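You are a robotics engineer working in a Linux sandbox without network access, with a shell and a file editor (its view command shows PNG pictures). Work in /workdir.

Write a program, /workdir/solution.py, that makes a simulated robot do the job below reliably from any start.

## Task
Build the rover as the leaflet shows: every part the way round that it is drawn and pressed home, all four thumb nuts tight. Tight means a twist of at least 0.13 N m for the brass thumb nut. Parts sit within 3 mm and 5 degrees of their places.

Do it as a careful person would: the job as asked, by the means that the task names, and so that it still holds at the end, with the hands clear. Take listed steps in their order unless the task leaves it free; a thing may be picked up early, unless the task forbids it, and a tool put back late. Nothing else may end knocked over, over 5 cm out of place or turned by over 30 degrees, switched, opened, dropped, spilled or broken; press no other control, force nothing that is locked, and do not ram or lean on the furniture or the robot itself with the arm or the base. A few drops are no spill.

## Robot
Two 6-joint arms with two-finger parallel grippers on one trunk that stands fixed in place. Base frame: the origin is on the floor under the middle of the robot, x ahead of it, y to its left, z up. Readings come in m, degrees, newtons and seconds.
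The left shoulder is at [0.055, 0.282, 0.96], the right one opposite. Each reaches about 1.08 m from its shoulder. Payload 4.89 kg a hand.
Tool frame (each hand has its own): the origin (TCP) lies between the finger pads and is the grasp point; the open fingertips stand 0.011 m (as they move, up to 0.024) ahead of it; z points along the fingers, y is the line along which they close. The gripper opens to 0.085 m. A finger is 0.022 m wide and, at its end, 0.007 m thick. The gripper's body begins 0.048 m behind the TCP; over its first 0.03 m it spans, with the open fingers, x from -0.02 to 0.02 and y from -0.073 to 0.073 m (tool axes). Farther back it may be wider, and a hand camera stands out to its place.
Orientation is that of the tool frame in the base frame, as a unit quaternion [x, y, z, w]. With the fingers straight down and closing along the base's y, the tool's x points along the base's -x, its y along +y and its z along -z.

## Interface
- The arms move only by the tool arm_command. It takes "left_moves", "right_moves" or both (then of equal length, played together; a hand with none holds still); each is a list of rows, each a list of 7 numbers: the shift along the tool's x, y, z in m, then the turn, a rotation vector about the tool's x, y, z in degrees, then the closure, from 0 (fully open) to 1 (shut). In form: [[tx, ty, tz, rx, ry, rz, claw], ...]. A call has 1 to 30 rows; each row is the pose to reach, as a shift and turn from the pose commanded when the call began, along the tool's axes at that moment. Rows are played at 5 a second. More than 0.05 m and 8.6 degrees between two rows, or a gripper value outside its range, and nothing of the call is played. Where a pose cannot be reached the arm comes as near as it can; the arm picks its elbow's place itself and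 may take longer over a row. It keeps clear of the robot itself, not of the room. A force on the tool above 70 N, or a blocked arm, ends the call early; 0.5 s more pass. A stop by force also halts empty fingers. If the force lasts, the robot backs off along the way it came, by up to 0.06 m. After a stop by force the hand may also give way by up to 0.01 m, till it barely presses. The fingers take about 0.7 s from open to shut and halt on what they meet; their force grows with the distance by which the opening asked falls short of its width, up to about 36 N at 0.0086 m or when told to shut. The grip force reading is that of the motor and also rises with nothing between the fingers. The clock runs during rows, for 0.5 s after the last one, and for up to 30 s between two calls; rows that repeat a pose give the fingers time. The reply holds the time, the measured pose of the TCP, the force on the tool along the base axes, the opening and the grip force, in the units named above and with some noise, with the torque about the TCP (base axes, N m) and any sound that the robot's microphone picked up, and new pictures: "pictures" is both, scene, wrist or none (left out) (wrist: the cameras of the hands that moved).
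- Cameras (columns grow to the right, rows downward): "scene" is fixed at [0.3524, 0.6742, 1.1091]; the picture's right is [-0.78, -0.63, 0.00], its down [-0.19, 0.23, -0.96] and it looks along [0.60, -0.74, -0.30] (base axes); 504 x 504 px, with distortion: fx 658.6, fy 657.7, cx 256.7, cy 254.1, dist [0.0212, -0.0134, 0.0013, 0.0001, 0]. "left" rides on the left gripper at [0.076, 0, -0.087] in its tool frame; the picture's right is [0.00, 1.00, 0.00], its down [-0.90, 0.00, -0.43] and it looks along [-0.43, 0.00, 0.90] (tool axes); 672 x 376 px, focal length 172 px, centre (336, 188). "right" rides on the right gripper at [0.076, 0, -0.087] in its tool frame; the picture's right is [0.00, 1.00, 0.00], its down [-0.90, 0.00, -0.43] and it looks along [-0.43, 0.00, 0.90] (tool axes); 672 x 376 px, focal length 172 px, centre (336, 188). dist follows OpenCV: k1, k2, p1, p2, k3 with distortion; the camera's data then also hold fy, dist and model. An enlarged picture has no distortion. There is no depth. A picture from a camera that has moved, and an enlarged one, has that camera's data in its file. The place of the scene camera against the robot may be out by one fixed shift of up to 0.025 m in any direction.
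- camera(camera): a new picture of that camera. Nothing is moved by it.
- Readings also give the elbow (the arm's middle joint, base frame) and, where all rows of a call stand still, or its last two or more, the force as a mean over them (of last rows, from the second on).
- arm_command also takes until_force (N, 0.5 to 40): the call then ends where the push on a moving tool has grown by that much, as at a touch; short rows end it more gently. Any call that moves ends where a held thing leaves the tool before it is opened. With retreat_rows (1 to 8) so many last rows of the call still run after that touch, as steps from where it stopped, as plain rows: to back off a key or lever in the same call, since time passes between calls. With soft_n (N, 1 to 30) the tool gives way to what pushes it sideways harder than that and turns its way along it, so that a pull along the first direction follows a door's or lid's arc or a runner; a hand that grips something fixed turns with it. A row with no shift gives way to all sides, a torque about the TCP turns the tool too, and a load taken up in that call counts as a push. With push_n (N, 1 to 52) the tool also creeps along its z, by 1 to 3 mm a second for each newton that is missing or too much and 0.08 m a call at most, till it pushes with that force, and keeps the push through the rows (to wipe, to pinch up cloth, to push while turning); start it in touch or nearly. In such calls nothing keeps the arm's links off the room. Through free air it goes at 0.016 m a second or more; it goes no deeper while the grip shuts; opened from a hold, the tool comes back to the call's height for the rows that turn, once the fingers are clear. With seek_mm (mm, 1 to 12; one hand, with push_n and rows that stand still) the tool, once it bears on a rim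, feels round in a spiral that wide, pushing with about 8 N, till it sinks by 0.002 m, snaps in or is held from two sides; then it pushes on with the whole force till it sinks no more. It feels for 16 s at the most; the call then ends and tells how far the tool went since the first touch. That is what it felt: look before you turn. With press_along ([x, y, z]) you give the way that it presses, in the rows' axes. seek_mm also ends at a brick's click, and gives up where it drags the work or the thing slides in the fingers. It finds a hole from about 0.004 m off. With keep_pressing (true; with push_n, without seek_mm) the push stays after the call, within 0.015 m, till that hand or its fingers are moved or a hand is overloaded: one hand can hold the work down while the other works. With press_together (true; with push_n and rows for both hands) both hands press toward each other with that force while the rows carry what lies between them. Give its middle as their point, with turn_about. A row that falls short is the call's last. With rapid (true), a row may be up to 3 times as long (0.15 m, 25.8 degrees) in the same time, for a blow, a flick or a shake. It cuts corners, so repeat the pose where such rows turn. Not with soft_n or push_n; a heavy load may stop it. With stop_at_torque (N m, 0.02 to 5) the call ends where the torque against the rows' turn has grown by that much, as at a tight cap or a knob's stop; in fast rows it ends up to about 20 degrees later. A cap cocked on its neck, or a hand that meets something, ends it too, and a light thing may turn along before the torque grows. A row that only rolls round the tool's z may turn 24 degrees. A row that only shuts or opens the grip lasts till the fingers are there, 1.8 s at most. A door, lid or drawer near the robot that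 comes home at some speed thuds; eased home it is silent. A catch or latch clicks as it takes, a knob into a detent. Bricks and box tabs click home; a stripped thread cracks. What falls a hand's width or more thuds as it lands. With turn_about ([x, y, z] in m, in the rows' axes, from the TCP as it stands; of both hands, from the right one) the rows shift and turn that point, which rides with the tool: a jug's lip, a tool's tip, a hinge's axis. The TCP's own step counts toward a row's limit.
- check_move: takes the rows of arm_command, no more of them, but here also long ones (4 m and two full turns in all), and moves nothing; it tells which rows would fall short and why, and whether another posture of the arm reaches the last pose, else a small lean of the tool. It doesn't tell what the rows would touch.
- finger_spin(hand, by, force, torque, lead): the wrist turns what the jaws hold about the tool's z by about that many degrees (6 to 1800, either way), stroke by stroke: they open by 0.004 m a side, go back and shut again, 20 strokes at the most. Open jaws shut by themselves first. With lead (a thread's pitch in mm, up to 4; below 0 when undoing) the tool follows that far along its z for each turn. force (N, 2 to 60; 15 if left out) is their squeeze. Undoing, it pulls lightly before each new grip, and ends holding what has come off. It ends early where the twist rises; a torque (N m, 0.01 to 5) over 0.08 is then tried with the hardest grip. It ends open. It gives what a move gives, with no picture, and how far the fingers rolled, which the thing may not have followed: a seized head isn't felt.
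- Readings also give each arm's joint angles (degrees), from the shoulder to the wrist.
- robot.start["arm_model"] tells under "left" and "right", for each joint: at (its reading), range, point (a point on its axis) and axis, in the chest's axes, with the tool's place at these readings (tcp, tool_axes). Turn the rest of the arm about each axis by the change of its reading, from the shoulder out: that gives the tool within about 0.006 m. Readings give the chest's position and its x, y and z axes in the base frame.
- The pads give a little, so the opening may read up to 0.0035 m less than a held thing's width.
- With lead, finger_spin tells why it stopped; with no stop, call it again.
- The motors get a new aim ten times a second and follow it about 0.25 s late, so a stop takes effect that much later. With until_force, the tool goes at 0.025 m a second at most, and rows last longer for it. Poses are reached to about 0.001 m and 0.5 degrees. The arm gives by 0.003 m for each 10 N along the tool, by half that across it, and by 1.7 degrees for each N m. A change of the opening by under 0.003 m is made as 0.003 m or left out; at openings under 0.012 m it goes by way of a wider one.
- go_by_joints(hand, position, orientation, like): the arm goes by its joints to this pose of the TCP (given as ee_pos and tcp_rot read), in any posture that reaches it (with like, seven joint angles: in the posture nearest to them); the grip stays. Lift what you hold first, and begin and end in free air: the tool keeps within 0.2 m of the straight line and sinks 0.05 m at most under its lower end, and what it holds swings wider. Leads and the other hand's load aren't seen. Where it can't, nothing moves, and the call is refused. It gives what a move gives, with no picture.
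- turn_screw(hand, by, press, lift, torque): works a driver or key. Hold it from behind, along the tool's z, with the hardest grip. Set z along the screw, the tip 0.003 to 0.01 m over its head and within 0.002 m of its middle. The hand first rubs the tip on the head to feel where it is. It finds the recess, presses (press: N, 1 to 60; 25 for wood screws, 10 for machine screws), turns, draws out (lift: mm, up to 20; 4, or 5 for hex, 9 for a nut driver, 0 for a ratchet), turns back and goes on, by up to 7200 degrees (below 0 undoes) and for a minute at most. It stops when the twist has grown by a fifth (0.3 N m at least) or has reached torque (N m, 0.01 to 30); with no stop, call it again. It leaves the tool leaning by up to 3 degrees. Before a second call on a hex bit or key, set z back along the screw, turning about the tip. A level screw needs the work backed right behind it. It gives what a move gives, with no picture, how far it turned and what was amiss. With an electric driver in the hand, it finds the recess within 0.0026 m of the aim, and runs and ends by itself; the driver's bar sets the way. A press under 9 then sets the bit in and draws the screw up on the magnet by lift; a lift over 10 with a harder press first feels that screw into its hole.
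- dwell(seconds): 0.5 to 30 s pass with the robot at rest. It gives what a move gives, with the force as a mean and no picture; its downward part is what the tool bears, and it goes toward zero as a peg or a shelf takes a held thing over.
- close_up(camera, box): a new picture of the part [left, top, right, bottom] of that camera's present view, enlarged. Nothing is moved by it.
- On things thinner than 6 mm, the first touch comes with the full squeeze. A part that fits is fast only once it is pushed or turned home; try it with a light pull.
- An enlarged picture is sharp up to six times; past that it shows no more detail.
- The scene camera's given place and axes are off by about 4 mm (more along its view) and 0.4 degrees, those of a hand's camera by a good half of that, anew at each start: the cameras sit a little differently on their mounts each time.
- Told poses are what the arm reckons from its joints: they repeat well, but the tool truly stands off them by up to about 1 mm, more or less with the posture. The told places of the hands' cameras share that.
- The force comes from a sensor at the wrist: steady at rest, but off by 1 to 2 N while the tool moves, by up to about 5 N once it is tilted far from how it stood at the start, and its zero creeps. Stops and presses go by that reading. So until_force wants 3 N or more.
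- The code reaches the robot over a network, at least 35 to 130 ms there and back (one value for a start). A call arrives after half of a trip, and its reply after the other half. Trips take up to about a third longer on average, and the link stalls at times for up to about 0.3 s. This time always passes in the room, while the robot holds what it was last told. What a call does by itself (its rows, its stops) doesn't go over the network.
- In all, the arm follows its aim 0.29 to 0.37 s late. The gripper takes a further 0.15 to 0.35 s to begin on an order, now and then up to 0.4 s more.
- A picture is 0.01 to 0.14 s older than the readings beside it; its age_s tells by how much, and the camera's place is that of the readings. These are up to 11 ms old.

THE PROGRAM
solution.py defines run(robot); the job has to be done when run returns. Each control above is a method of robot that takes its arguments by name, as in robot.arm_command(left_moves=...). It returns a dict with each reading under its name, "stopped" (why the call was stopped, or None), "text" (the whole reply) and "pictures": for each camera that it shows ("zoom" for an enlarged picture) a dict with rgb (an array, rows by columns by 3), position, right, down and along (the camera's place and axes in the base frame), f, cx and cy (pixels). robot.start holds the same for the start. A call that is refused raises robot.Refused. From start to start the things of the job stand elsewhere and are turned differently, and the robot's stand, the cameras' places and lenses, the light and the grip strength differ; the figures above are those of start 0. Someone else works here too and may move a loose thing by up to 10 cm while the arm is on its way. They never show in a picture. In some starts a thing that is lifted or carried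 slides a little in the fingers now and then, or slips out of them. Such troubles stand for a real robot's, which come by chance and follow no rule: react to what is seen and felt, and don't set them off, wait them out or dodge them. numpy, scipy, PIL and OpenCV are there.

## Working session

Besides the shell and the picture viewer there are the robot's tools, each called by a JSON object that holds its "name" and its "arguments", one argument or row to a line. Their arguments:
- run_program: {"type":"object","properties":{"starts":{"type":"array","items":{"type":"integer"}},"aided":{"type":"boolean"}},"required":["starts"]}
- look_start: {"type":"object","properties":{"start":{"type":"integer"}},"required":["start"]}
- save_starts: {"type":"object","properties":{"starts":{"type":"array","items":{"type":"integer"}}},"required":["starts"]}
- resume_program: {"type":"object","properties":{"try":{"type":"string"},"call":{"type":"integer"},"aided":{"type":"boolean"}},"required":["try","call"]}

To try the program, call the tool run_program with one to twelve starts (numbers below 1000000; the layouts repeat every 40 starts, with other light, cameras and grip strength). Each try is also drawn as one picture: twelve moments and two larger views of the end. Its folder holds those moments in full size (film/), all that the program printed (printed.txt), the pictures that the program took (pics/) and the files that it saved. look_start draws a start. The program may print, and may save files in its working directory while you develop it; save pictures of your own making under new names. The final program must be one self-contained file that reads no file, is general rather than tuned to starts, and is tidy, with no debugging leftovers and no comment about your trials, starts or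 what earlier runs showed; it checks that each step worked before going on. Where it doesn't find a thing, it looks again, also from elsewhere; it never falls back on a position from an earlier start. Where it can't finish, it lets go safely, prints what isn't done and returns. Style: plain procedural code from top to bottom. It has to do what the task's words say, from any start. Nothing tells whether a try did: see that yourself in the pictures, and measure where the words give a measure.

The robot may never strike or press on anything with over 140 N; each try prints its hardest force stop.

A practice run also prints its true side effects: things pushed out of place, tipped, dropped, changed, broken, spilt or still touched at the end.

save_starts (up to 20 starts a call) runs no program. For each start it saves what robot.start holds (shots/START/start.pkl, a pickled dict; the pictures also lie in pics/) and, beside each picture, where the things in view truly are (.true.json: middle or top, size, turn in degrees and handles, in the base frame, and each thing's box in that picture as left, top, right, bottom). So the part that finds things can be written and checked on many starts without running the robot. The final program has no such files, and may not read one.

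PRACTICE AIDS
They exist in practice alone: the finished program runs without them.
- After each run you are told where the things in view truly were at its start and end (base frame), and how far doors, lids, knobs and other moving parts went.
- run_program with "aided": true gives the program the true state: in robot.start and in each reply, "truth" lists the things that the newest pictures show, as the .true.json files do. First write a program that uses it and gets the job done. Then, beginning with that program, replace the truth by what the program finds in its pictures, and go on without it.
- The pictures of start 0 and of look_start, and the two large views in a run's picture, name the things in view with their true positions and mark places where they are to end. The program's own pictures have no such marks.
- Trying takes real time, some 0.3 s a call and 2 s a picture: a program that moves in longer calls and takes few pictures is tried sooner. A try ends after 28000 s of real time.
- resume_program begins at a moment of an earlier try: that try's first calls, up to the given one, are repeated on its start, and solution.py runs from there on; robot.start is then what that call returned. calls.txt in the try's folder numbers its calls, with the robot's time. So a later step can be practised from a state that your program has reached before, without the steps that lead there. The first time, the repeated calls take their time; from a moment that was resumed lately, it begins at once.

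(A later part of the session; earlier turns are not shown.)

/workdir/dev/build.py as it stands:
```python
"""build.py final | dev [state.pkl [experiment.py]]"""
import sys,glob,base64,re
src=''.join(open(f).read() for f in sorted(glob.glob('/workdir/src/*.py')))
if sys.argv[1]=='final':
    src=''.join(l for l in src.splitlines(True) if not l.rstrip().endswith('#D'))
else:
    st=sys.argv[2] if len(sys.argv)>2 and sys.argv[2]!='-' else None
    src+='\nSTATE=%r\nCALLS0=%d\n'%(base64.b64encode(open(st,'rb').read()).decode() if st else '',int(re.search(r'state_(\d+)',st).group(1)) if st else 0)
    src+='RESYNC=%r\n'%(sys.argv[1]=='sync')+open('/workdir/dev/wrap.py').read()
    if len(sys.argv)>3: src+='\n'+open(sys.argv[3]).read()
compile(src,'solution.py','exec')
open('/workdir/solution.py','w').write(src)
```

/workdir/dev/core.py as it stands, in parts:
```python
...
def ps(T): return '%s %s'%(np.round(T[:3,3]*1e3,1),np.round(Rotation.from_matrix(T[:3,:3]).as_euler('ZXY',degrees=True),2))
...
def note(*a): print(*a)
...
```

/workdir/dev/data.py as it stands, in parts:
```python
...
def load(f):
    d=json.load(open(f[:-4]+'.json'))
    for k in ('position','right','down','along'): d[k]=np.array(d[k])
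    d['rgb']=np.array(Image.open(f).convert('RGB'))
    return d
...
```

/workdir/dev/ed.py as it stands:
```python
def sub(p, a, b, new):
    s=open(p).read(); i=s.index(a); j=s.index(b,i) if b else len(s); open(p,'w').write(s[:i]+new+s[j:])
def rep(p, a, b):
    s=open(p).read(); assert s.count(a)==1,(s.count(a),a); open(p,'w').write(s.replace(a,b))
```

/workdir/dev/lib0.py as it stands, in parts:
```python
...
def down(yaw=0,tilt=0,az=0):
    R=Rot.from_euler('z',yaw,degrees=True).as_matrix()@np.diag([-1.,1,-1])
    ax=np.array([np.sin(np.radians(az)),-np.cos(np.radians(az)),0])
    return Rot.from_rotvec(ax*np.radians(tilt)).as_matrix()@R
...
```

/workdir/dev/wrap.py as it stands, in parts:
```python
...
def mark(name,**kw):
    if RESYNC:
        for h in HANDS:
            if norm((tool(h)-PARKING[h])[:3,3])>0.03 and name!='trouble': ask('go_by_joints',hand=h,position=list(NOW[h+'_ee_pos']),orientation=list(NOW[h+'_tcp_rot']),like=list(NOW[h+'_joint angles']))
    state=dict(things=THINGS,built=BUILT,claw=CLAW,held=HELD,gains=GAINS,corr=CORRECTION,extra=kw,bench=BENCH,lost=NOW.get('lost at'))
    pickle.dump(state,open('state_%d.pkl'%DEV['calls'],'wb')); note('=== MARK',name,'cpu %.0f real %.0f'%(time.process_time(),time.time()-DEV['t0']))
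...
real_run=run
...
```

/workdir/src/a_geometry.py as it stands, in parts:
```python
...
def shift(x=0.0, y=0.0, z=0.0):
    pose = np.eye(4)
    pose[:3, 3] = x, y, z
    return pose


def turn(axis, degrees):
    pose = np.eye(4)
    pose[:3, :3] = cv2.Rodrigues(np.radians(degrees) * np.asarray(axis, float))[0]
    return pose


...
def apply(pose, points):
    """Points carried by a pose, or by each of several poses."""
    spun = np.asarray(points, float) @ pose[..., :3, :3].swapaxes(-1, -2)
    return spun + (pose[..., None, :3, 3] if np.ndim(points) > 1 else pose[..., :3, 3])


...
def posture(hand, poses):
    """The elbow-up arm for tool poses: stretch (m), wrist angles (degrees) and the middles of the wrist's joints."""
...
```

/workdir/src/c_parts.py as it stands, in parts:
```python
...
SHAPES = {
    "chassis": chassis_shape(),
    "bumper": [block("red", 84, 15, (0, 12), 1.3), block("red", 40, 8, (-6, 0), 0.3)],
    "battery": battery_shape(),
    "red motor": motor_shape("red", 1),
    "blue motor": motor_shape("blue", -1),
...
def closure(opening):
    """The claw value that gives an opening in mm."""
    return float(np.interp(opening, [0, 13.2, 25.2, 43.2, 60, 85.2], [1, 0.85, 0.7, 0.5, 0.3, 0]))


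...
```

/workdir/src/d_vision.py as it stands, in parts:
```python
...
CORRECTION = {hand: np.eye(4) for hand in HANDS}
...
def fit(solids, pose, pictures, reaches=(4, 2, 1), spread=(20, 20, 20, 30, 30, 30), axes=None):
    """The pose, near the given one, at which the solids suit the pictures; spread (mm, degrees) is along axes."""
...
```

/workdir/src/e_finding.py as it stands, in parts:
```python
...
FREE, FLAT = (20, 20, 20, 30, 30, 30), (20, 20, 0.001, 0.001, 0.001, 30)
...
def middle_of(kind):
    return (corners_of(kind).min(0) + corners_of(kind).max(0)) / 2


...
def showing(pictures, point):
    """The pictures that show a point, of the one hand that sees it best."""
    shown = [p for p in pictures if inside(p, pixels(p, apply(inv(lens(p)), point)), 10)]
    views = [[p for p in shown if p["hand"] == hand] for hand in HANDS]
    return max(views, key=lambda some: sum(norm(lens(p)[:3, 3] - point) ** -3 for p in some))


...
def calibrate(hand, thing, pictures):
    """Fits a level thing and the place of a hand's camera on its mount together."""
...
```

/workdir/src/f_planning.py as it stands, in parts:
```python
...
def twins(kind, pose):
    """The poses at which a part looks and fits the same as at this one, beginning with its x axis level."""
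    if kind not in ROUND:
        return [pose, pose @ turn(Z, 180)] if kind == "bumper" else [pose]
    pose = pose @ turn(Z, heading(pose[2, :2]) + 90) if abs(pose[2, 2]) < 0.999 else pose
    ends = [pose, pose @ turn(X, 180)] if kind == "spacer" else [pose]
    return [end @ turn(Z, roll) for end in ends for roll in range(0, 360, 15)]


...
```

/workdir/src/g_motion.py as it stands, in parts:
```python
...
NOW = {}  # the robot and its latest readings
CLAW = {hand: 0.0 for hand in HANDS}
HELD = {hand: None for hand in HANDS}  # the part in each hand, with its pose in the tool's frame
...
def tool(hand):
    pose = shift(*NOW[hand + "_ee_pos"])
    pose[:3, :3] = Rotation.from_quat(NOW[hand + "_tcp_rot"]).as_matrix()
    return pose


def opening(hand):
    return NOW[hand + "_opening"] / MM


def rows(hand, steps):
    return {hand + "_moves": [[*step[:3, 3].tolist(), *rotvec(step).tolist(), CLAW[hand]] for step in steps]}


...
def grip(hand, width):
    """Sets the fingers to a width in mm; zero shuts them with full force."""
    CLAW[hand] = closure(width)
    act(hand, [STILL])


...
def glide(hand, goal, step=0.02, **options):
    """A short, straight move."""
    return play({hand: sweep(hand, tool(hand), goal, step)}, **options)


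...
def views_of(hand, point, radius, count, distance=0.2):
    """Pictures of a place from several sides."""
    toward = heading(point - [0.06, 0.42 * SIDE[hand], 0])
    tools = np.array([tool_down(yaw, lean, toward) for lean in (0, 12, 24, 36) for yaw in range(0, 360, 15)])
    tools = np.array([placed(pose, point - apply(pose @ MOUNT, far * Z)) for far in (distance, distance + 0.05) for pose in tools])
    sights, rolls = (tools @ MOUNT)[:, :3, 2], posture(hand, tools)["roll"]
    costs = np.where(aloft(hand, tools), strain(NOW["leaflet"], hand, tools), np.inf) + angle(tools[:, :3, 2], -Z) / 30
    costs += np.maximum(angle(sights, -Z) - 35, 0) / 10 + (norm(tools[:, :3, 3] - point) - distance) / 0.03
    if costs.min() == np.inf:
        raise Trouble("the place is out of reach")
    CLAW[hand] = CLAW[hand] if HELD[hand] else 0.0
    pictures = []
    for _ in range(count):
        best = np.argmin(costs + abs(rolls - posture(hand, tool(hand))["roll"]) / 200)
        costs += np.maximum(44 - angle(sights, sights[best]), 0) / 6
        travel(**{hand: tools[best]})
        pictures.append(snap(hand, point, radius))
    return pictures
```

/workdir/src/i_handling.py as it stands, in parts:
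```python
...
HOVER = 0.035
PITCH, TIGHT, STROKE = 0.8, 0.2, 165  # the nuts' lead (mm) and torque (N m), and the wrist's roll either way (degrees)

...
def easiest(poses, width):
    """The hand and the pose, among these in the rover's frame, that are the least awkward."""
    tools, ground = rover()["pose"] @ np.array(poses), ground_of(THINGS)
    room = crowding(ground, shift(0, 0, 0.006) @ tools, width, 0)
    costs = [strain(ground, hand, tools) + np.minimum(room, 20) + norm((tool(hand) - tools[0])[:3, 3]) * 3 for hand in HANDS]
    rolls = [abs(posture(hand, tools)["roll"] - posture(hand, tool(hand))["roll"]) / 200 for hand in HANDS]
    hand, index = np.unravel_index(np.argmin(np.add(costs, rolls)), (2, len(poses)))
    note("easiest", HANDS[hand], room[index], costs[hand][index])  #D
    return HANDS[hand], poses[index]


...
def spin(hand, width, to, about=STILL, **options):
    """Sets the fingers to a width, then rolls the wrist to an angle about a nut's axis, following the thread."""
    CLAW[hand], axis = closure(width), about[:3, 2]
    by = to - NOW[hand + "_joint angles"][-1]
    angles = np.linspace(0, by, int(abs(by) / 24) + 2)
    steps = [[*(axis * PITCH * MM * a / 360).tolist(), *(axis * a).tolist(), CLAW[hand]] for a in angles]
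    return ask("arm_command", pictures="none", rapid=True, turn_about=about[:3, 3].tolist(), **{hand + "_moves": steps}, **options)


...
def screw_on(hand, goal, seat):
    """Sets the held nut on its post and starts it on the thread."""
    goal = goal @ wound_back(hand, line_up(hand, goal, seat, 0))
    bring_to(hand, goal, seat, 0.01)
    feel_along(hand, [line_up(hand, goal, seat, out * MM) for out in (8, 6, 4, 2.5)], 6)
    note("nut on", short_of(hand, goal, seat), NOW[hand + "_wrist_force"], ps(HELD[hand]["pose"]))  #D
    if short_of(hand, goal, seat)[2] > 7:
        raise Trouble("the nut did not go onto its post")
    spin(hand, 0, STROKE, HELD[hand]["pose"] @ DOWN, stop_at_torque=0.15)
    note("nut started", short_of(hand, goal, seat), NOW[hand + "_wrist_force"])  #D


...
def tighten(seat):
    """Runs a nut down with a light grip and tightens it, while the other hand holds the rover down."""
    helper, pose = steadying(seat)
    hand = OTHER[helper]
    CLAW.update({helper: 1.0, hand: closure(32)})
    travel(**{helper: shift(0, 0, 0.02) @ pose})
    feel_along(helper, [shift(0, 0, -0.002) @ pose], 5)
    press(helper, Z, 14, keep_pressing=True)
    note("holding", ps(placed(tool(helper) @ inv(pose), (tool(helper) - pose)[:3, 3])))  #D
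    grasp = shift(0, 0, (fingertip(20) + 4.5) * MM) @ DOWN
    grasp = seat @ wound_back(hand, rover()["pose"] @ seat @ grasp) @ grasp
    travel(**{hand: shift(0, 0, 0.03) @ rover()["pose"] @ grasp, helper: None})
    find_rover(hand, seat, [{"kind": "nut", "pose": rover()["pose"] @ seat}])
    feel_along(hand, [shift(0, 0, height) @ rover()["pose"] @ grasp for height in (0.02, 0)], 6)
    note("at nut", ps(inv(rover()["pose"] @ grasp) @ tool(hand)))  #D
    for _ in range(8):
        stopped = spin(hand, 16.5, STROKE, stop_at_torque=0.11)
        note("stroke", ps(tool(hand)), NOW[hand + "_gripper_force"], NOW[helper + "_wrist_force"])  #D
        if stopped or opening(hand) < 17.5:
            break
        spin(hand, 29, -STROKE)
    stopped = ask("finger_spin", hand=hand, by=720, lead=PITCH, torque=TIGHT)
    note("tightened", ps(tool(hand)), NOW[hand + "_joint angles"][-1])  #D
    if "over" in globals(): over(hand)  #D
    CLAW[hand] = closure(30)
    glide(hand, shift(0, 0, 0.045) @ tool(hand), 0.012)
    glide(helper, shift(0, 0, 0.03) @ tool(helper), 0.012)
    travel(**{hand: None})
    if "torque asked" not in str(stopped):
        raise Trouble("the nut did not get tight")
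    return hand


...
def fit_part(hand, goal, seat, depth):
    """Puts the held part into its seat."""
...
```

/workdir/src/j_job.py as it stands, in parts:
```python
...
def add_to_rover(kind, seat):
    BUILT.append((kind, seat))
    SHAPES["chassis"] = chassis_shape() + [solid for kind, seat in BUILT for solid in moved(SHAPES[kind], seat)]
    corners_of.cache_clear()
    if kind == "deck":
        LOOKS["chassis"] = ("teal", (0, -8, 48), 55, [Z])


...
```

View /workdir/runs/026_start34/film.png

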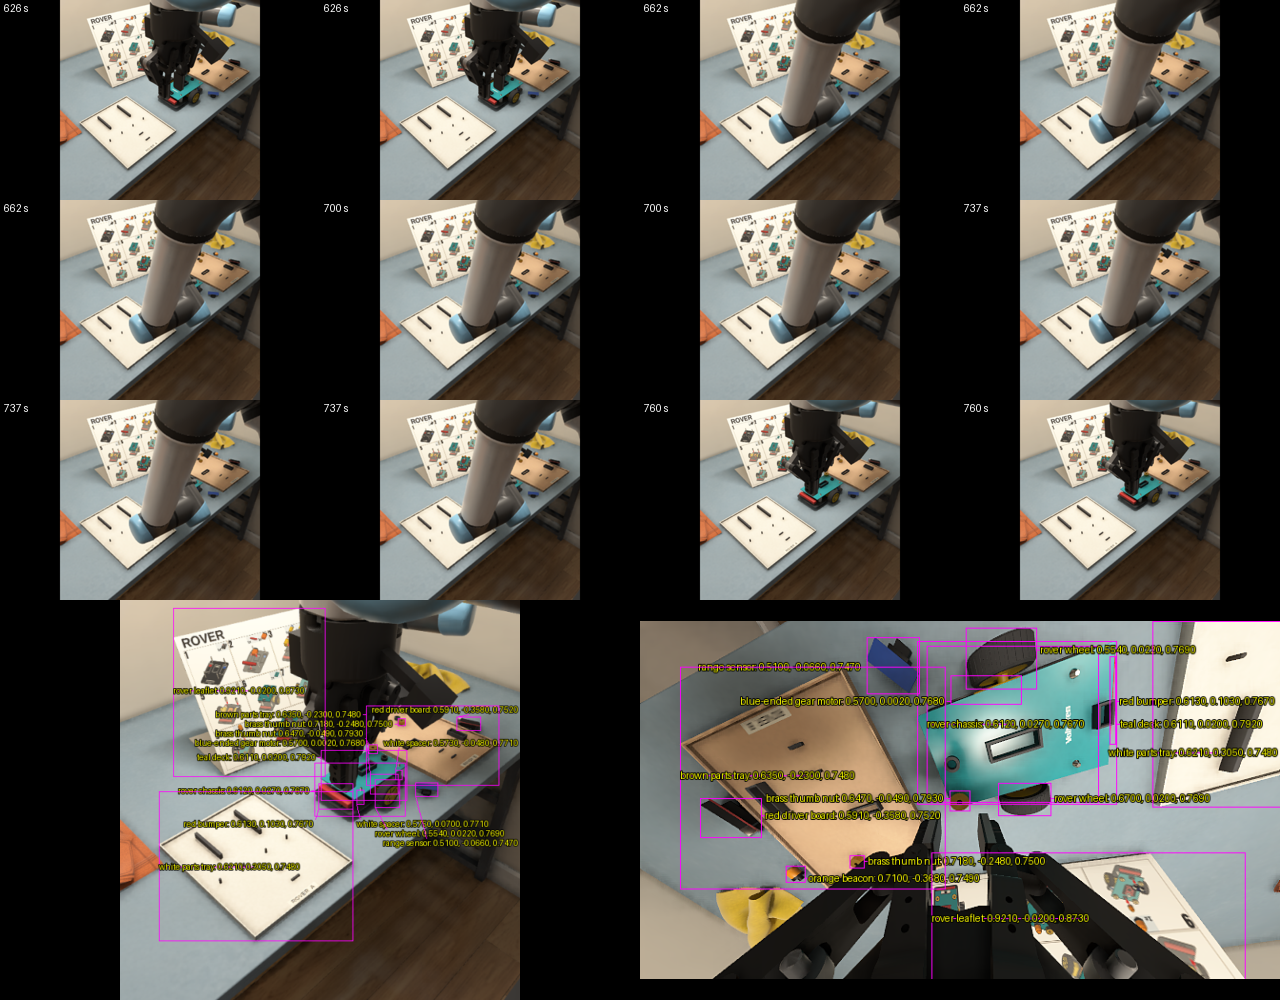

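```bash
cd /workdir; grep -h "pinched" runs/02[12]*/log.txt; cat > tmp/edit1.py <<'EOF'
import sys; sys.path.insert(0,'dev')
from ed import *
sub('src/i_handling.py','''    for _ in range(8):
        stopped = spin''','''    CLAW[hand] = closure(30)''','''    stops = 0
    for _ in range(11):
        begun = roll(hand)
        stops = stops + 1 if spin(hand, 0, min(begun + 70 if stops else STROKE, STROKE), stop_at_torque=TIGHT) else 0
        note("stroke", ps(tool(hand)), begun, roll(hand), NOW[hand + "_gripper_force"], NOW[helper + "_wrist_force"])  #D
        if stops == 2 or opening(hand) < 17:
            break
        spin(hand, 29, min(roll(hand), STROKE - 70) if stops else -STROKE)
    grip(hand, 30)
''')
rep('src/i_handling.py','''    CLAW[hand] = closure(30)
    glide(hand, shift(0, 0, 0.045)''','''    glide(hand, shift(0, 0, 0.045)''')
rep('src/i_handling.py','''if "torque asked" not in str(stopped):''','if stops < 2:')
rep('src/i_handling.py','''    by = to - NOW[hand + "_joint angles"][-1]
    angles = np.linspace(0, by, int(abs(by) / 24) + 2)''','''    angles = np.linspace(0, to - roll(hand), int(abs(to - roll(hand)) / 24) + 2)''')
rep('src/i_handling.py','(8, 6, 4, 2.5)], 6)','(8, 6, 4, 2, 0.5)], 6)')
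rep('src/i_handling.py','0.8, 0.2, 165','0.8, 0.19, 165')
rep('src/i_handling.py','Runs a nut down with a light grip and tightens it, while the other hand holds the rover down.','Turns a nut till it stops two strokes in a row, while the other hand holds the rover down.')
rep('src/g_motion.py','''def rows(hand, steps):''','''def roll(hand):
    return NOW[hand + "_joint angles"][-1]


def rows(hand, steps):''')
rep('src/i_handling.py','''posture(hand, tools)["roll"] - posture(hand, tool(hand))["roll"])''','''posture(hand, tools)["roll"] - roll(hand))''')
rep('src/g_motion.py','''abs(rolls - posture(hand, tool(hand))["roll"])''','''abs(rolls - roll(hand))''')
rep('src/f_planning.py','''turn(Z, roll) for end in ends for roll in''','''turn(Z, spun) for end in ends for spun in''')
EOF
python tmp/edit1.py
cat > dev/x1.py <<'EOF'
def experiment(hand,goal,seat,depth=5):
    kind=HELD[hand]['kind']
    fit_part(hand,goal,seat,depth); add_to_rover(kind,seat); mark(kind)
    NOW['robot'].start={k:v for k,v in NOW.items() if k!='robot'}; NOW['robot'].start.pop('leaflet')
    real_run(NOW['robot'])
EOF
python dev/build.py dev runs/023_start34/state_393.pkl dev/x1.py
cd dev; nohup python f1.py 2>&1 | head -5; sed -n 1,30p f1.py
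```

```text
 259 c179 pinched 44.9 31.6
 261 c180 pinched 44.9 32.1
 304 c210 pinched 44.4 31.8
 306 c211 pinched 44.4 31.7
 329 c237 pinched 44.4 33.6
 330 c238 pinched 44.4 33.4
 377 c268 pinched 44.4 33.4
 379 c269 pinched 44.4 34.0
 261 c179 pinched 44.3 32.0
 263 c180 pinched 44.3 31.7
 306 c210 pinched 45.0 30.9
 308 c211 pinched 45.0 31.7
 250 c179 pinched 44.4 32.2
 251 c180 pinched 44.4 31.6
 298 c215 pinched 44.4 31.7
 300 c216 pinched 44.4 31.8
from core import *
import core
def process(i):
    for h in HANDS: CORRECTION[h]=np.eye(4)
    P=stations(i); tp=tposes(i); t0=time.time()
    area=(np.array([.78,0,.75]),np.array([.3,.5])); W=[]
    W+=discover('tan tray',P[:2],area,W,1); lf=find_leaflet(W[0]['pose'],P[:2])
    for kind in LEVEL[1:3]: W+=discover(kind,P[:2],area,W+[lf],1)
    s='%d: '%i+' '.join('%.2f'%t['score'] for t in W)
    if len(W)<3: print(s,'FAILED'); return
    mid=(W[0]['pose']+W[1]['pose'])[:3,3]/2
    calibrate(W,P[2:],(8,6,4,4,3,2,1.5,1)); W.append(lf)
    s+=' leaf %.2f %s %.0f'%(lf['score'],np.round((lf['pose'][:2,3]-mid[:2])*1e3),heading(lf['pose'][:,0]))
    area=(mid+[0,0,.015],np.array([.22,.48]))
    for kind in list(LOOKS)[3:]:
        c=discover(kind,P[2:],area,W,COUNT[kind]+1); W+=c[:COUNT[kind]]
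        s+=' |'+kind[:3]+' '+' '.join('%.0f'%(100*t['score']) for t in c[:COUNT[kind]])+(' (%.0f)'%(100*c[-1]['score']) if len(c)>COUNT[kind] else '')
    for k,T,tilt in tp:
        c=[t for t in W if t['kind']==k]; d=[norm(apply(t['pose'],middle_of(k))[:2]-T[:2,3]) for t in c]
        if not c or min(d)>.005: s+='\n    MISS %s %s %s'%(k,np.round(T[:2,3]*1e3),np.round(min(d)*1e3) if c else ''); continue
        t=c[int(np.argmin(d))]; tl=angle(t['pose'][:3,2],Z)
        if k=='spacer': tl=min(tl,180-tl)
        if abs(tl-tilt)>9 or (k not in ROUND and tilt<20 and angle(t['pose'][:3,1],T[:3,1])>12): s+='\n    TILT %s %.0f true %.0f %s'%(k,tl,tilt,ps(t['pose']))
    print(s,'%.0fs'%(time.time()-t0),flush=True)
    pickle.dump(dict(things=W,corr=dict(CORRECTION)),open(f'/workdir/tmp/w{i}.pkl','wb'))
if __name__=='__main__':
    for i in sys.argv[1:]: process(int(i))
```

```bash
cd /workdir/dev; python - <<'EOF'
from ed import *
rep('f1.py',"    calibrate(W,P[2:],(8,6,4,4,3,2,1.5,1)); W.append(lf)","""    CORRECTION.update(pickle.load(open(f'/workdir/tmp/w{i}.pkl','rb'))['corr'])
    for t in W: t['pose']=fit(SHAPES[t['kind']],t['pose'],showing(P[2:],apply(t['pose'],middle_of(t['kind']))),(8,5,3,1.5),FLAT)
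    W.append(lf)""")
rep('f1.py',"open(f'/workdir/tmp/w{i}.pkl','wb')","open(f'/workdir/tmp/v{i}.pkl','wb')")
EOF
nohup python f1.py $(seq 0 39) > ../tmp/f1_all.txt 2>&1 &
sleep 45; cat ../tmp/f1_all.txt
```

```text
0: 0.44 0.28 0.46 leaf 0.37 [175. -34.] 2 |dec 46 |whe 64 52 |red 57 |blu 72 |bat 60 |boa 37 |bum 54 |sen 49 |lam 55 |nut 51 50 45 43 |spa 46 46 46 43 22s
```

{"name": "resume_program", "arguments": {
  "try": "023_start34",
  "call": 393
}}

```text
start 34: the program ran to its end; ended at 1252 s after 431 calls; force stops 0; side effects: none; picture: runs/027_start34/film.png
truly, at the start (base frame, m): rover chassis middle [0.649, 0.04, 0.767], turned -95.0 degrees; orange nine volt battery middle [0.543, 0.36, 0.753], turned -89.0 degrees; white spacer middle [0.758, 0.173, 0.754], turned -2.0 degrees; white spacer middle [0.541, 0.401, 0.759], turned 148.0 degrees; white spacer middle [0.604, 0.367, 0.759], turned -52.0 degrees; white spacer middle [0.49, 0.372, 0.759], turned 84.0 degrees; teal deck middle [0.712, 0.314, 0.764], turned 12.0 degrees; red-ended gear motor middle [0.529, 0.242, 0.756], turned -89.0 degrees; rover wheel middle [0.543, 0.283, 0.773], turned -91.0 degrees; blue-ended gear motor middle [0.592, -0.159, 0.756], turned -98.0 degrees; rover wheel middle [0.557, -0.208, 0.773], turned -92.0 degrees; red bumper middle [0.633, -0.09, 0.747], turned 15.0 degrees; brass thumb nut middle [0.716, -0.131, 0.751], turned -70.0 degrees; brass thumb nut middle [0.667, -0.216, 0.75], turned -62.0 degrees; brass thumb nut middle [0.718, -0.248, 0.75], turned 65.0 degrees; brass thumb nut middle [0.75, -0.304, 0.75], turned 171.0 degrees
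truly, at the end (base frame, m): rover chassis middle [0.613, 0.027, 0.767], turned 179.0 degrees; white spacer middle [0.65, 0.069, 0.771], turned 24.0 degrees; white spacer middle [0.575, -0.048, 0.771], turned 42.0 degrees; white spacer middle [0.649, -0.049, 0.771], turned 114.0 degrees; white spacer middle [0.576, 0.07, 0.771], turned 73.0 degrees; teal deck middle [0.612, 0.02, 0.792], turned 179.0 degrees; red-ended gear motor middle [0.653, 0.001, 0.768], turned 179.0 degrees; rover wheel middle [0.671, 0.021, 0.769], turned -88.0 degrees; blue-ended gear motor middle [0.571, 0.002, 0.768], turned 180.0 degrees; rover wheel middle [0.555, 0.022, 0.769], turned -90.0 degrees; red bumper middle [0.614, 0.103, 0.767], turned -1.0 degrees; brass thumb nut middle [0.575, -0.048, 0.793], turned -130.0 degrees; brass thumb nut middle [0.649, -0.049, 0.793], turned -119.0 degrees; brass thumb nut middle [0.755, -0.081, 0.745], turned 105.0 degrees; brass thumb nut middle [0.65, 0.069, 0.797], turned 34.0 degrees; red driver board middle [0.591, -0.358, 0.752], turned -71.0 degrees
Mishap: the nut slipped in the fingers
Mishap: the nut did not get tight
Mishap: the nut cannot be put in as it is held
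Mishap: the nut cannot be put in as it is held
Mishap: the nut did not go onto its post
Mishap: the nut cannot be put in as it is held
Mishap: the nut cannot be put in as it is held
Mishap: the nut did not go onto its post
Stopped, as it went wrong 7 times. Not built in: nut, board, sensor, lamp
```

```bash
cd /workdir; grep -v "arm_co {'rapid'.*15} " runs/027_start34/log.txt | sed "s/'turn_about': \[[^]]*\], //; s/arm_co //; s/; the commanded.*//" | cut -c1-200 | head -150
```

```text
 631 c395 hold nut [ 0.3 -0.8  0. ] [ 0.  -0.  -0.2] 0.15 slid [1.8 0.6 0.9] [-0.   0.1 -3.2] 0.64
 631 c396 rover [611.1  28.  740.5] [ 0.5  0.  -0.2] 0.44
 634 c397 lined up [-0.09 -0.18  9.79]
 636 c398   > {'right_moves': 5, 'until_force': 6} F[-1.3, -1.9, 6.0] T[0.18, -0.05, 0.02] o19.6 
 636 c398 nut on [-0.29 -0.08  2.69] [-1.3, -1.9, 6.0] [ 2.   0.6 28.8] [ -90.     3.3 -179.9]
 640 c399 nut started [ 0.89 -0.51  1.8 ] [1.7, -3.3, 5.1]
 643 c402 rover [612.   27.1 739.8] [0.8 0.1 0.1] 0.49
 643 c402 steadying left room 51 tilt 44 [ 4.22 20.07]
 648 c404   > {'left_moves': 5, 'until_force': 5} F[1.5, 0.4, 1.0] T[-0.24, 0.06, -0.12] o0.0 stopped in row 5 (left hand): the force on the tool changed by as much as was asked
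 650 c405   > {'left_moves': 6, 'push_n': 14, 'press_along': [0.6, 0.35, 0.72], 'keep_pressing': True} F[0.3, 1.3, 13.3] T[-0.36, 0.1, -0.18] o0.0 
 650 c405 holding [-0.1  0.3  6.5] [-0.1 -0.4 -0.5]
 654 c407 rover [612.1  27.2 739.7] [0.7 0.1 0.2] 0.45
 658 c408   > {'right_moves': 8, 'until_force': 6} F[-0.7, -1.6, 0.7] T[0.21, -0.1, -0.01] o33.6 
 658 c408 at nut [ 0.3  1.2 -0.3] [0.  0.1 0. ]
 662 c409   > {'rapid': True, 'right_moves': 15, 'stop_at_torque': 0.19} F[-0.5, 0.6, 0.3] T[0.18, -0.04, 0.02] o19.6 
 662 c409 stroke [650.8 -48.6 815.6] [-143.9   -0.2 -179.9] -165.2 165.0 33.8 [2.9, -0.7, 13.4]
 671 c411   > {'rapid': True, 'right_moves': 15, 'stop_at_torque': 0.19} F[-2.2, 0.7, 0.3] T[0.14, -0.07, 0.0] o19.6 
 671 c411 stroke [650.4 -48.8 815.2] [-143.7    0.  -179.9] -164.8 164.8 34.0 [1.3, -0.1, 13.3]
 679 c413   > {'rapid': True, 'right_moves': 15, 'stop_at_torque': 0.19} F[-1.5, 0.9, 0.0] T[0.16, -0.03, 0.01] o20.0 
 679 c413 stroke [650.8 -48.5 815.2] [-143.7   -0.1 -179.9] -164.7 164.8 34.0 [2.0, 0.4, 13.4]
 687 c415   > {'rapid': True, 'right_moves': 15, 'stop_at_torque': 0.19} F[-1.1, 0.6, 0.2] T[0.2, -0.12, 0.03] o20.0 
 687 c415 stroke [650.5 -48.5 815.6] [-143.9    0.   180. ] -164.9 164.9 33.6 [1.5, 0.7, 13.0]
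 696 c417   > {'rapid': True, 'right_moves': 15, 'stop_at_torque': 0.19} F[-2.5, 0.3, 0.3] T[0.18, -0.04, 0.0] o20.0 
 696 c417 stroke [650.8 -48.6 815.1] [-143.6    0.2 -179.7] -164.8 164.8 34.1 [2.1, 0.6, 13.3]
 704 c419   > {'rapid': True, 'right_moves': 15, 'stop_at_torque': 0.19} F[-0.1, -0.9, 0.1] T[0.19, -0.07, 0.06] o19.6 
 704 c419 stroke [650.7 -48.7 815.1] [-144.     0.  -179.9] -165.1 165.1 34.3 [2.3, 0.7, 13.5]
 712 c421   > {'rapid': True, 'right_moves': 15, 'stop_at_torque': 0.19} F[-0.1, -1.8, -0.1] T[0.21, -0.04, -0.14] o19.2 stopped in row 7 (right hand): the torque grew by the amount asked
 712 c421 stroke [649.5 -49.7 816.4] [  59.3   -0.1 -179.9] -164.9 -38.3 33.6 [2.3, 1.2, 14.3]
 714 c422   > {'rapid': True, 'right_moves': 2} F[-0.2, -1.6, -0.1] T[0.24, -0.05, 0.01] o29.6 
 715 c423   > {'rapid': True, 'right_moves': 4, 'stop_at_torque': 0.19} F[0.8, -0.2, -0.2] T[0.16, -0.18, -0.12] o20.0 stopped in row 3 (right hand): the torque grew by the amount asked
 715 c423 stroke [649.7 -49.2 816.5] [ 55.   -0.3 179.9] -39.1 -34.0 33.1 [1.9, 0.4, 14.1]
 722 c428 rover [613.1  27.1 740.1] [ 0.6  0.  -0.1] 0.42
 722 c429 seated [ 0.4 -0.1 -0.7] [-0.   0.7 -0.2] 0.58 []
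 722 c429 === MARK nut cpu 7 real 309
 730 c433 examine nut [ 718.5 -247.7  748.3] [-5.   0.1  0.8] -> [ 719.5 -248.2  745. ] [-0.9  0.  -0. ] [0.54 0.54]
 730 c433 plan right 2.3 8 tilts [0, 0] [-0.   0.  27.4] [-90.   0. 180.]
 735 c435 pick nut right width 19.8 33.8 last look [ 0.3  0.1 -0.2] [-0.  0.  0.] 0.51
 738 c436   > {'right_moves': 8, 'until_force': 6} F[-0.6, -1.2, 0.3] T[0.16, -0.09, 0.01] o33.6 
 739 c437 gripped [ 0.4 -0.2  0.3] [0.1 0.4 0. ] 19.599999999999998
 741 c438 === MARK held cpu 10 real 332
 744 c439   > {'right_moves': 18, 'rapid': True} F[-0.6, -1.2, 0.0] T[0.18, -0.1, 0.0] o0.0 stopped in row 12 (right hand): the held thing left the tool
 744 c439 TROUBLE the nut slipped in the fingers
 744 c439 === MARK trouble cpu 10 real 336
 751 c466 rover in stock [613.3  27.9 740.1] [ 0.7  0.  -0. ] [0.42 0.42]
 751 c466 stock tan 43 lea 29 whi 23 cha 100 boa 31 sen 50 lam 35 nut 45 nut 44 nut 45
 763 c470 examine nut [ 716.5 -129.2  749.2] [-1.8  9.5  0.9] -> [ 717.4 -130.4  745.7] [-14.3   8.3   0.7] [0.53 0.54]
 763 c470 plan right 3.4 8 tilts [8, 0] [-0.   0.  28.9] [-90.   0. 180.]
 768 c472 pick nut right width 19.8 33.8 last look [ 0.6  0.2 -0.1] [-0.  0.  0.] 0.53
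 771 c473   > {'right_moves': 8, 'until_force': 6} F[-0.1, -1.4, 0.4] T[0.19, -0.02, 0.02] o33.6 
 772 c474 gripped [ 0.1 -0.1  0.2] [-0.4  0.1 -0.1] 19.599999999999998
 774 c475 === MARK held cpu 21 real 386
 778 c477 hold nut [2.4 0.7 0.4] [ 0.   0.1 -0.5] 0.48 slid [1.6 0.6 1.6] [ 0.   0.1 -0.9] 0.50
 778 c478 rover [613.   27.2 739.8] [0.9 0.1 0.1] 0.59
 780 c479 lined up [ 0.57 -0.66 10.1 ]
 782 c480   > {'right_moves': 5, 'until_force': 6} F[-0.5, -1.3, 0.9] T[0.14, -0.13, 0.02] o19.2 stopped in row 5 (right hand): the force on the tool changed by as much as was asked
 782 c480 nut on [-0.12 -0.21  4.1 ] [-0.5, -1.3, 0.9] [ 2.4  0.7 29.5] [ -90.     0.6 -179.9]
 785 c481 nut started [-0.43  0.2   3.4 ] [-0.1, -2.0, -0.2]
 788 c484 rover [613.6  26.3 739.7] [-0.2 -0.  -0. ] 0.65
 788 c484 steadying left room 54 tilt 44 [ 4.26 25.86]
 794 c486   > {'left_moves': 5, 'until_force': 5} F[1.4, 0.9, 3.6] T[-0.01, 0.13, -0.08] o0.0 stopped in row 5 (left hand): the force on the tool changed by as much as was asked
 796 c487   > {'left_moves': 6, 'push_n': 14, 'press_along': [0.6, 0.35, 0.72], 'keep_pressing': True} F[-0.8, 0.9, 14.0] T[-0.06, 0.2, -0.07] o0.0 
 796 c487 holding [0.8 0.1 6.7] [-0.1 -0.3  0. ]
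 799 c489 rover [613.9  26.5 739.8] [-0.3 -0.   0.3] 0.57
 802 c490   > {'right_moves': 7, 'until_force': 6} F[-0.4, -0.9, 0.1] T[0.11, -0.06, 0.0] o33.6 
 802 c490 at nut [ 0.1 -0.  -0.6] [ 0.  -0.   0.1]
 806 c491   > {'rapid': True, 'right_moves': 15, 'stop_at_torque': 0.19} F[0.7, -1.5, -0.2] T[0.17, -0.12, 0.01] o19.6 
 806 c491 stroke [577.4 -49.  815. ] [-141.4    0.  -180. ] -164.9 164.9 33.7 [1.5, 1.7, 13.3]
 815 c493   > {'rapid': True, 'right_moves': 15, 'stop_at_torque': 0.19} F[0.4, -1.5, 0.3] T[0.14, -0.09, 0.02] o19.6 
 815 c493 stroke [576.7 -49.  815.3] [-141.6   -0.1 -180. ] -164.9 165.0 33.6 [0.8, 1.6, 13.7]
 823 c495   > {'rapid': True, 'right_moves': 15, 'stop_at_torque': 0.19} F[0.2, -1.5, 0.2] T[0.2, -0.11, 0.01] o20.0 
 823 c495 stroke [576.7 -49.3 815.4] [-141.5    0.  -179.9] -165.1 164.9 33.8 [1.2, 1.2, 13.3]
 831 c497   > {'rapid': True, 'right_moves': 15, 'stop_at_torque': 0.19} F[0.6, -1.2, 0.5] T[0.21, -0.1, 0.02] o20.0 
 831 c497 stroke [577.2 -48.8 815.9] [-141.5   -0.1 -180. ] -164.8 164.8 33.6 [1.1, 1.6, 13.1]
 839 c499   > {'rapid': True, 'right_moves': 15, 'stop_at_torque': 0.19} F[1.1, -1.7, 0.1] T[0.19, -0.05, 0.03] o20.0 
 839 c499 stroke [577.5 -49.1 815.6] [-141.4    0.  -180. ] -164.8 164.9 34.2 [1.4, 1.6, 13.0]
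 848 c501   > {'rapid': True, 'right_moves': 15, 'stop_at_torque': 0.19} F[0.6, -1.1, 0.3] T[0.15, -0.07, 0.07] o19.6 
 848 c501 stroke [576.9 -49.5 815.5] [-141.6   -0.   179.9] -165.1 165.1 33.7 [1.6, 1.4, 13.1]
 855 c503   > {'rapid': True, 'right_moves': 15, 'stop_at_torque': 0.19} F[0.1, -1.2, 0.4] T[0.19, -0.05, -0.14] o19.2 stopped in row 7 (right hand): the torque grew by the amount asked
 855 c503 stroke [576.4 -49.  815.7] [ 79.3   0.1 179.8] -164.8 -55.8 34.1 [1.0, 1.5, 13.7]
 857 c504   > {'rapid': True, 'right_moves': 2} F[-0.6, -1.3, 0.7] T[0.17, -0.08, -0.01] o29.2 
 858 c505   > {'rapid': True, 'right_moves': 4, 'stop_at_torque': 0.19} F[0.1, -1.8, 0.7] T[0.25, -0.09, -0.13] o19.2 stopped in row 4 (right hand): the torque grew by the amount asked
 858 c505 stroke [576.  -49.  816.1] [ 67.2  -0.  179.7] -56.0 -43.7 34.3 [2.2, 0.3, 13.4]
 865 c510 rover [615.   27.1 739.8] [-0.6 -0.  -0.1] 0.31
 865 c511 seated [ 0.1 -0.1 -0.5] [ 0.   1.  -0.4] 0.57 []
 865 c511 === MARK nut cpu 25 real 728
 874 c515 examine nut [ 751.  -303.3  747. ] [-12.    1.    0.5] -> [ 751.6 -304.3  745. ] [-14.6   0.   -0. ] [0.55 0.55]
 874 c515 plan right 2.4 32 tilts [0, 0] [-0.   0.  27.4] [-90.   0. 180.]
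 879 c517 pick nut right width 19.8 33.8 last look [ 0.1  0.3 -0.3] [-0.  0.  0.] 0.50
 882 c518   > {'right_moves': 8, 'until_force': 6} F[-1.0, -0.9, 0.6] T[0.13, -0.14, 0.02] o34.4 
 883 c519 gripped [ 0.5 -0.4 -0.3] [-0.1 -0.1  0. ] 20.0
 885 c520 === MARK held cpu 28 real 748
 889 c522 hold nut [1.9 0.7 0.3] [ 0.   0.  -0.5] 0.56 slid [1.4 0.6 1. ] [-0.   0.  -1.1] 0.58
 889 c523 rover [614.8  26.4 740. ] [-0.5  0.1 -0.1] 0.39
 892 c524 lined up [-0.25  0.27 10.57]
 894 c525   > {'right_moves': 5, 'until_force': 6} F[-1.3, -1.2, 1.1] T[0.19, -0.17, 0.03] o19.6 stopped in row 5 (right hand): the force on the tool changed by as much as was asked
 894 c525 nut on [0.14 0.23 4.37] [-1.3, -1.2, 1.1] [ 2.4  0.7 27.4] [ -90.     0.5 -180. ]
 898 c526 nut started [ 0.55 -0.75  3.36] [-0.7, -1.4, 0.1]
 901 c529 rover [614.4  26.1 740.2] [-1.5 -0.3 -0.1] 0.44
 901 c529 steadying right room 53 tilt 44 [19.89  5.01]
 908 c531   > {'right_moves': 5, 'until_force': 5} F[-0.3, -1.7, 2.0] T[0.16, -0.08, 0.09] o0.0 stopped in row 5 (right hand): the force on the tool changed by as much as was asked
 910 c532   > {'right_moves': 6, 'push_n': 14, 'press_along': [0.61, 0.35, 0.72], 'keep_pressing': True} F[-1.7, -1.5, 15.3] T[0.16, -0.1, 0.07] o0.0 
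 910 c532 holding [-0.5  0.1  6.1] [-0.   0.3 -0.3]
 913 c534 rover [612.4  27.2 739.9] [-1.6 -0.1  0. ] 0.55
 916 c535   > {'left_moves': 8, 'until_force': 6} F[0.4, -2.0, -0.5] T[0.3, 0.05, 0.02] o32.0 
 916 c535 at nut [-0.8 -0.4  0.1] [ 0.3 -0.1  0.3]
 918 c536   > {'rapid': True, 'left_moves': 2, 'stop_at_torque': 0.19} F[-1.5, -4.0, 1.1] T[0.28, 0.06, 0.03] o20.0 
 918 c536 stroke [650.7  68.2 816.5] [ 144.5    0.2 -179.6] 164.4 163.9 33.8 [-1.8, -1.6, 15.1]
 921 c538   > {'rapid': True, 'left_moves': 2, 'stop_at_torque': 0.19} F[-2.5, -7.5, 0.1] T[0.13, 0.12, 0.0] o19.6 left hand out of reach, approached as far as the arm can: row 2 (row 2: joint 6 at it
 921 c538 stroke [650.2  69.2 816.4] [ 156.2    0.7 -179.6] 175.1 175.4 33.6 [0.1, -0.5, 15.2]
 923 c539   > {'rapid': True, 'left_moves': 16} F[1.0, -1.9, 0.0] T[0.26, 0.14, 0.03] o29.2 left hand out of reach, approached as far as the arm can: row 2 (row 2: joint 6 at its end (1 is at the shou
 925 c540   > {'rapid': True, 'left_moves': 2, 'stop_at_torque': 0.19} F[-3.9, -5.4, 2.0] T[0.18, 0.03, 0.03] o19.6 left hand out of reach, approached as far as the arm can: row 2 (row 2: joint 6 at i
 925 c540 stroke [650.   69.2 816.6] [ 156.2    0.9 -179.6] 175.3 175.3 33.8 [1.1, 0.4, 12.8]
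 927 c541   > {'rapid': True, 'left_moves': 16} F[0.1, -1.8, -0.2] T[0.27, 0.03, 0.01] o29.6 left hand out of reach, approached as far as the arm can: row 2 (row 2: joint 6 at its end (1 is at the sho
 928 c542   > {'rapid': True, 'left_moves': 2, 'stop_at_torque': 0.19} F[-2.8, -5.5, -0.5] T[0.16, 0.08, 0.02] o19.6 left hand out of reach, approached as far as the arm can: row 2 (row 2: joint 6 at 
 928 c542 stroke [649.9  69.5 816.4] [ 156.2    0.9 -179.6] 175.3 175.3 33.7 [-0.9, -1.4, 13.0]
 930 c543   > {'rapid': True, 'left_moves': 16} F[1.0, -1.1, -0.1] T[0.17, 0.14, 0.01] o29.2 left hand out of reach, approached as far as the arm can: row 2 (row 2: joint 6 at its end (1 is at the sho
 932 c544   > {'rapid': True, 'left_moves': 2, 'stop_at_torque': 0.19} F[-0.8, -6.5, -0.5] T[0.22, -0.03, 0.01] o19.6 left hand out of reach, approached as far as the arm can: row 2 (row 2: joint 6 at
 932 c544 stroke [649.8  69.6 816. ] [ 156.6    1.5 -179.6] 175.2 175.5 33.6 [-0.4, -1.0, 13.1]
 934 c545   > {'rapid': True, 'left_moves': 16} F[0.5, -1.8, 0.1] T[0.27, 0.06, 0.01] o29.2 left hand out of reach, approached as far as the arm can: row 2 (row 2: joint 6 at its end (1 is at the shou
 936 c546   > {'rapid': True, 'left_moves': 2, 'stop_at_torque': 0.19} F[-0.7, -6.3, 0.5] T[0.13, 0.07, 0.02] o19.6 left hand out of reach, approached as far as the arm can: row 2 (row 2: joint 6 at i
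 936 c546 stroke [649.7  70.  815.7] [ 156.6    1.7 -179.5] 175.5 175.4 34.3 [-0.4, -0.5, 12.9]
 937 c547   > {'rapid': True, 'left_moves': 16} F[0.3, -1.6, 0.2] T[0.24, 0.03, 0.0] o29.2 left hand out of reach, approached as far as the arm can: row 2 (row 2: joint 6 at its end (1 is at the shoul
 939 c548   > {'rapid': True, 'left_moves': 2, 'stop_at_torque': 0.19} F[-1.2, -7.4, -0.4] T[0.2, 0.0, 0.01] o19.6 left hand out of reach, approached as far as the arm can: row 2 (row 2: joint 6 at it
 939 c548 stroke [649.6  70.3 815.2] [ 156.6    2.2 -179.7] 175.4 175.2 33.9 [1.2, 0.7, 13.0]
 941 c549   > {'rapid': True, 'left_moves': 16} F[0.7, -1.3, 0.0] T[0.2, 0.09, -0.01] o29.2 left hand out of reach, approached as far as the arm can: row 2 (row 2: joint 6 at its end (1 is at the shou
 943 c550   > {'rapid': True, 'left_moves': 2, 'stop_at_torque': 0.19} F[-0.8, -6.7, 1.6] T[0.13, 0.12, -0.03] o19.6 left hand out of reach, approached as far as the arm can: row 2 (row 2: joint 6 at 
 943 c550 stroke [649.6  70.3 815.9] [ 157.     2.1 -179.6] 175.2 175.6 33.8 [1.1, 0.7, 12.8]
 945 c551   > {'rapid': True, 'left_moves': 16} F[0.5, -0.9, -0.1] T[0.13, 0.07, 0.02] o29.2 left hand out of reach, approached as far as the arm can: row 2 (row 2: joint 6 at its end (1 is at the sho
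 946 c552   > {'rapid': True, 'left_moves': 2, 'stop_at_torque': 0.19} F[-0.7, -7.2, 0.1] T[0.17, 0.05, 0.0] o19.6 left hand out of reach, approached as far as the arm can: row 2 (row 2: joint 6 at it
 946 c552 stroke [649.3  70.7 815.5] [ 157.     2.6 -179.7] 175.4 175.4 33.6 [1.0, 0.8, 13.3]
 948 c553   > {'rapid': True, 'left_moves': 16} F[0.5, -1.3, -0.3] T[0.19, 0.06, 0.02] o29.2 left hand out of reach, approached as far as the arm can: row 2 (row 2: joint 6 at its end (1 is at the sho
 950 c554   > {'rapid': True, 'left_moves': 2, 'stop_at_torque': 0.19} F[-0.7, -7.7, 1.3] T[0.25, 0.12, 0.03] o19.6 left hand out of reach, approached as far as the arm can: row 2 (row 2: joint 6 at i
 950 c554 stroke [649.2  70.7 815.8] [ 157.     2.6 -179.7] 175.4 175.4 33.3 [1.1, 0.4, 12.8]
 952 c555   > {'rapid': True, 'left_moves': 16} F[0.7, -1.6, -0.2] T[0.23, 0.08, 0.02] o29.2 left hand out of reach, approached as far as the arm can: row 2 (row 2: joint 6 at its end (1 is at the sho
 954 c556   > {'rapid': True, 'left_moves': 2, 'stop_at_torque': 0.19} F[-0.2, -7.0, -0.8] T[0.18, 0.14, -0.04] o19.6 left hand out of reach, approached as far as the arm can: row 2 (row 2: joint 6 at
 954 c556 stroke [649.1  70.9 815.3] [ 157.4    3.1 -179.8] 175.2 175.6 33.7 [1.0, 0.5, 13.2]
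 956 c557   > {'rapid': True, 'left_moves': 16} F[0.3, -1.7, -0.7] T[0.26, 0.02, 0.0] o29.2 left hand out of reach, approached as far as the arm can: row 2 (row 2: joint 6 at its end (1 is at the shou
 962 c561 TROUBLE the nut did not get tight
 962 c561 === MARK trouble cpu 33 real 1023
 972 c588 rover in stock [614.   28.5 740. ] [-0.7  0.  -0. ] [0.42 0.42]
 972 c588 stock tan 43 lea 29 whi 23 cha 100 boa 31 sen 53 lam 36 nut 42
 984 c592 examine nut [ 649.8 -146.2  747.6] [-35.9   3.   -1.3] -> [ 649.1 -147.6  745.3] [-28.7   0.   -0. ] [0.54 0.54]
 984 c592 plan right 2.9 32 tilts [0, 0] [-0.   0.  27.4] [-90.   0. 180.]
 989 c594 pick nut right width 19.8 33.8 last look [ 0.1 -0.  -0.3] [-0.  0.  0.] 0.56
 992 c595   > {'right_moves': 8, 'until_force': 6} F[-0.7, -1.3, 0.6] T[0.18, -0.1, 0.01] o33.6 
 993 c596 gripped [-0.1  0.4  0.2] [-0.1 -0.3 -0.1] 19.599999999999998
 995 c597 === MARK held cpu 43 real 1073
 998 c599 hold nut [1.4 1.1 0.2] [-0. -0.  0.] 0.37 slid [ 5.3  1.1 -6.4] [ -0.   -0.1 -16.1] 0.48
 998 c600 rover [614.1  26.9 740. ] [-0.7  0.1 -0. ] 0.38
 998 c600 TROUBLE the nut cannot be put in as it is held
```

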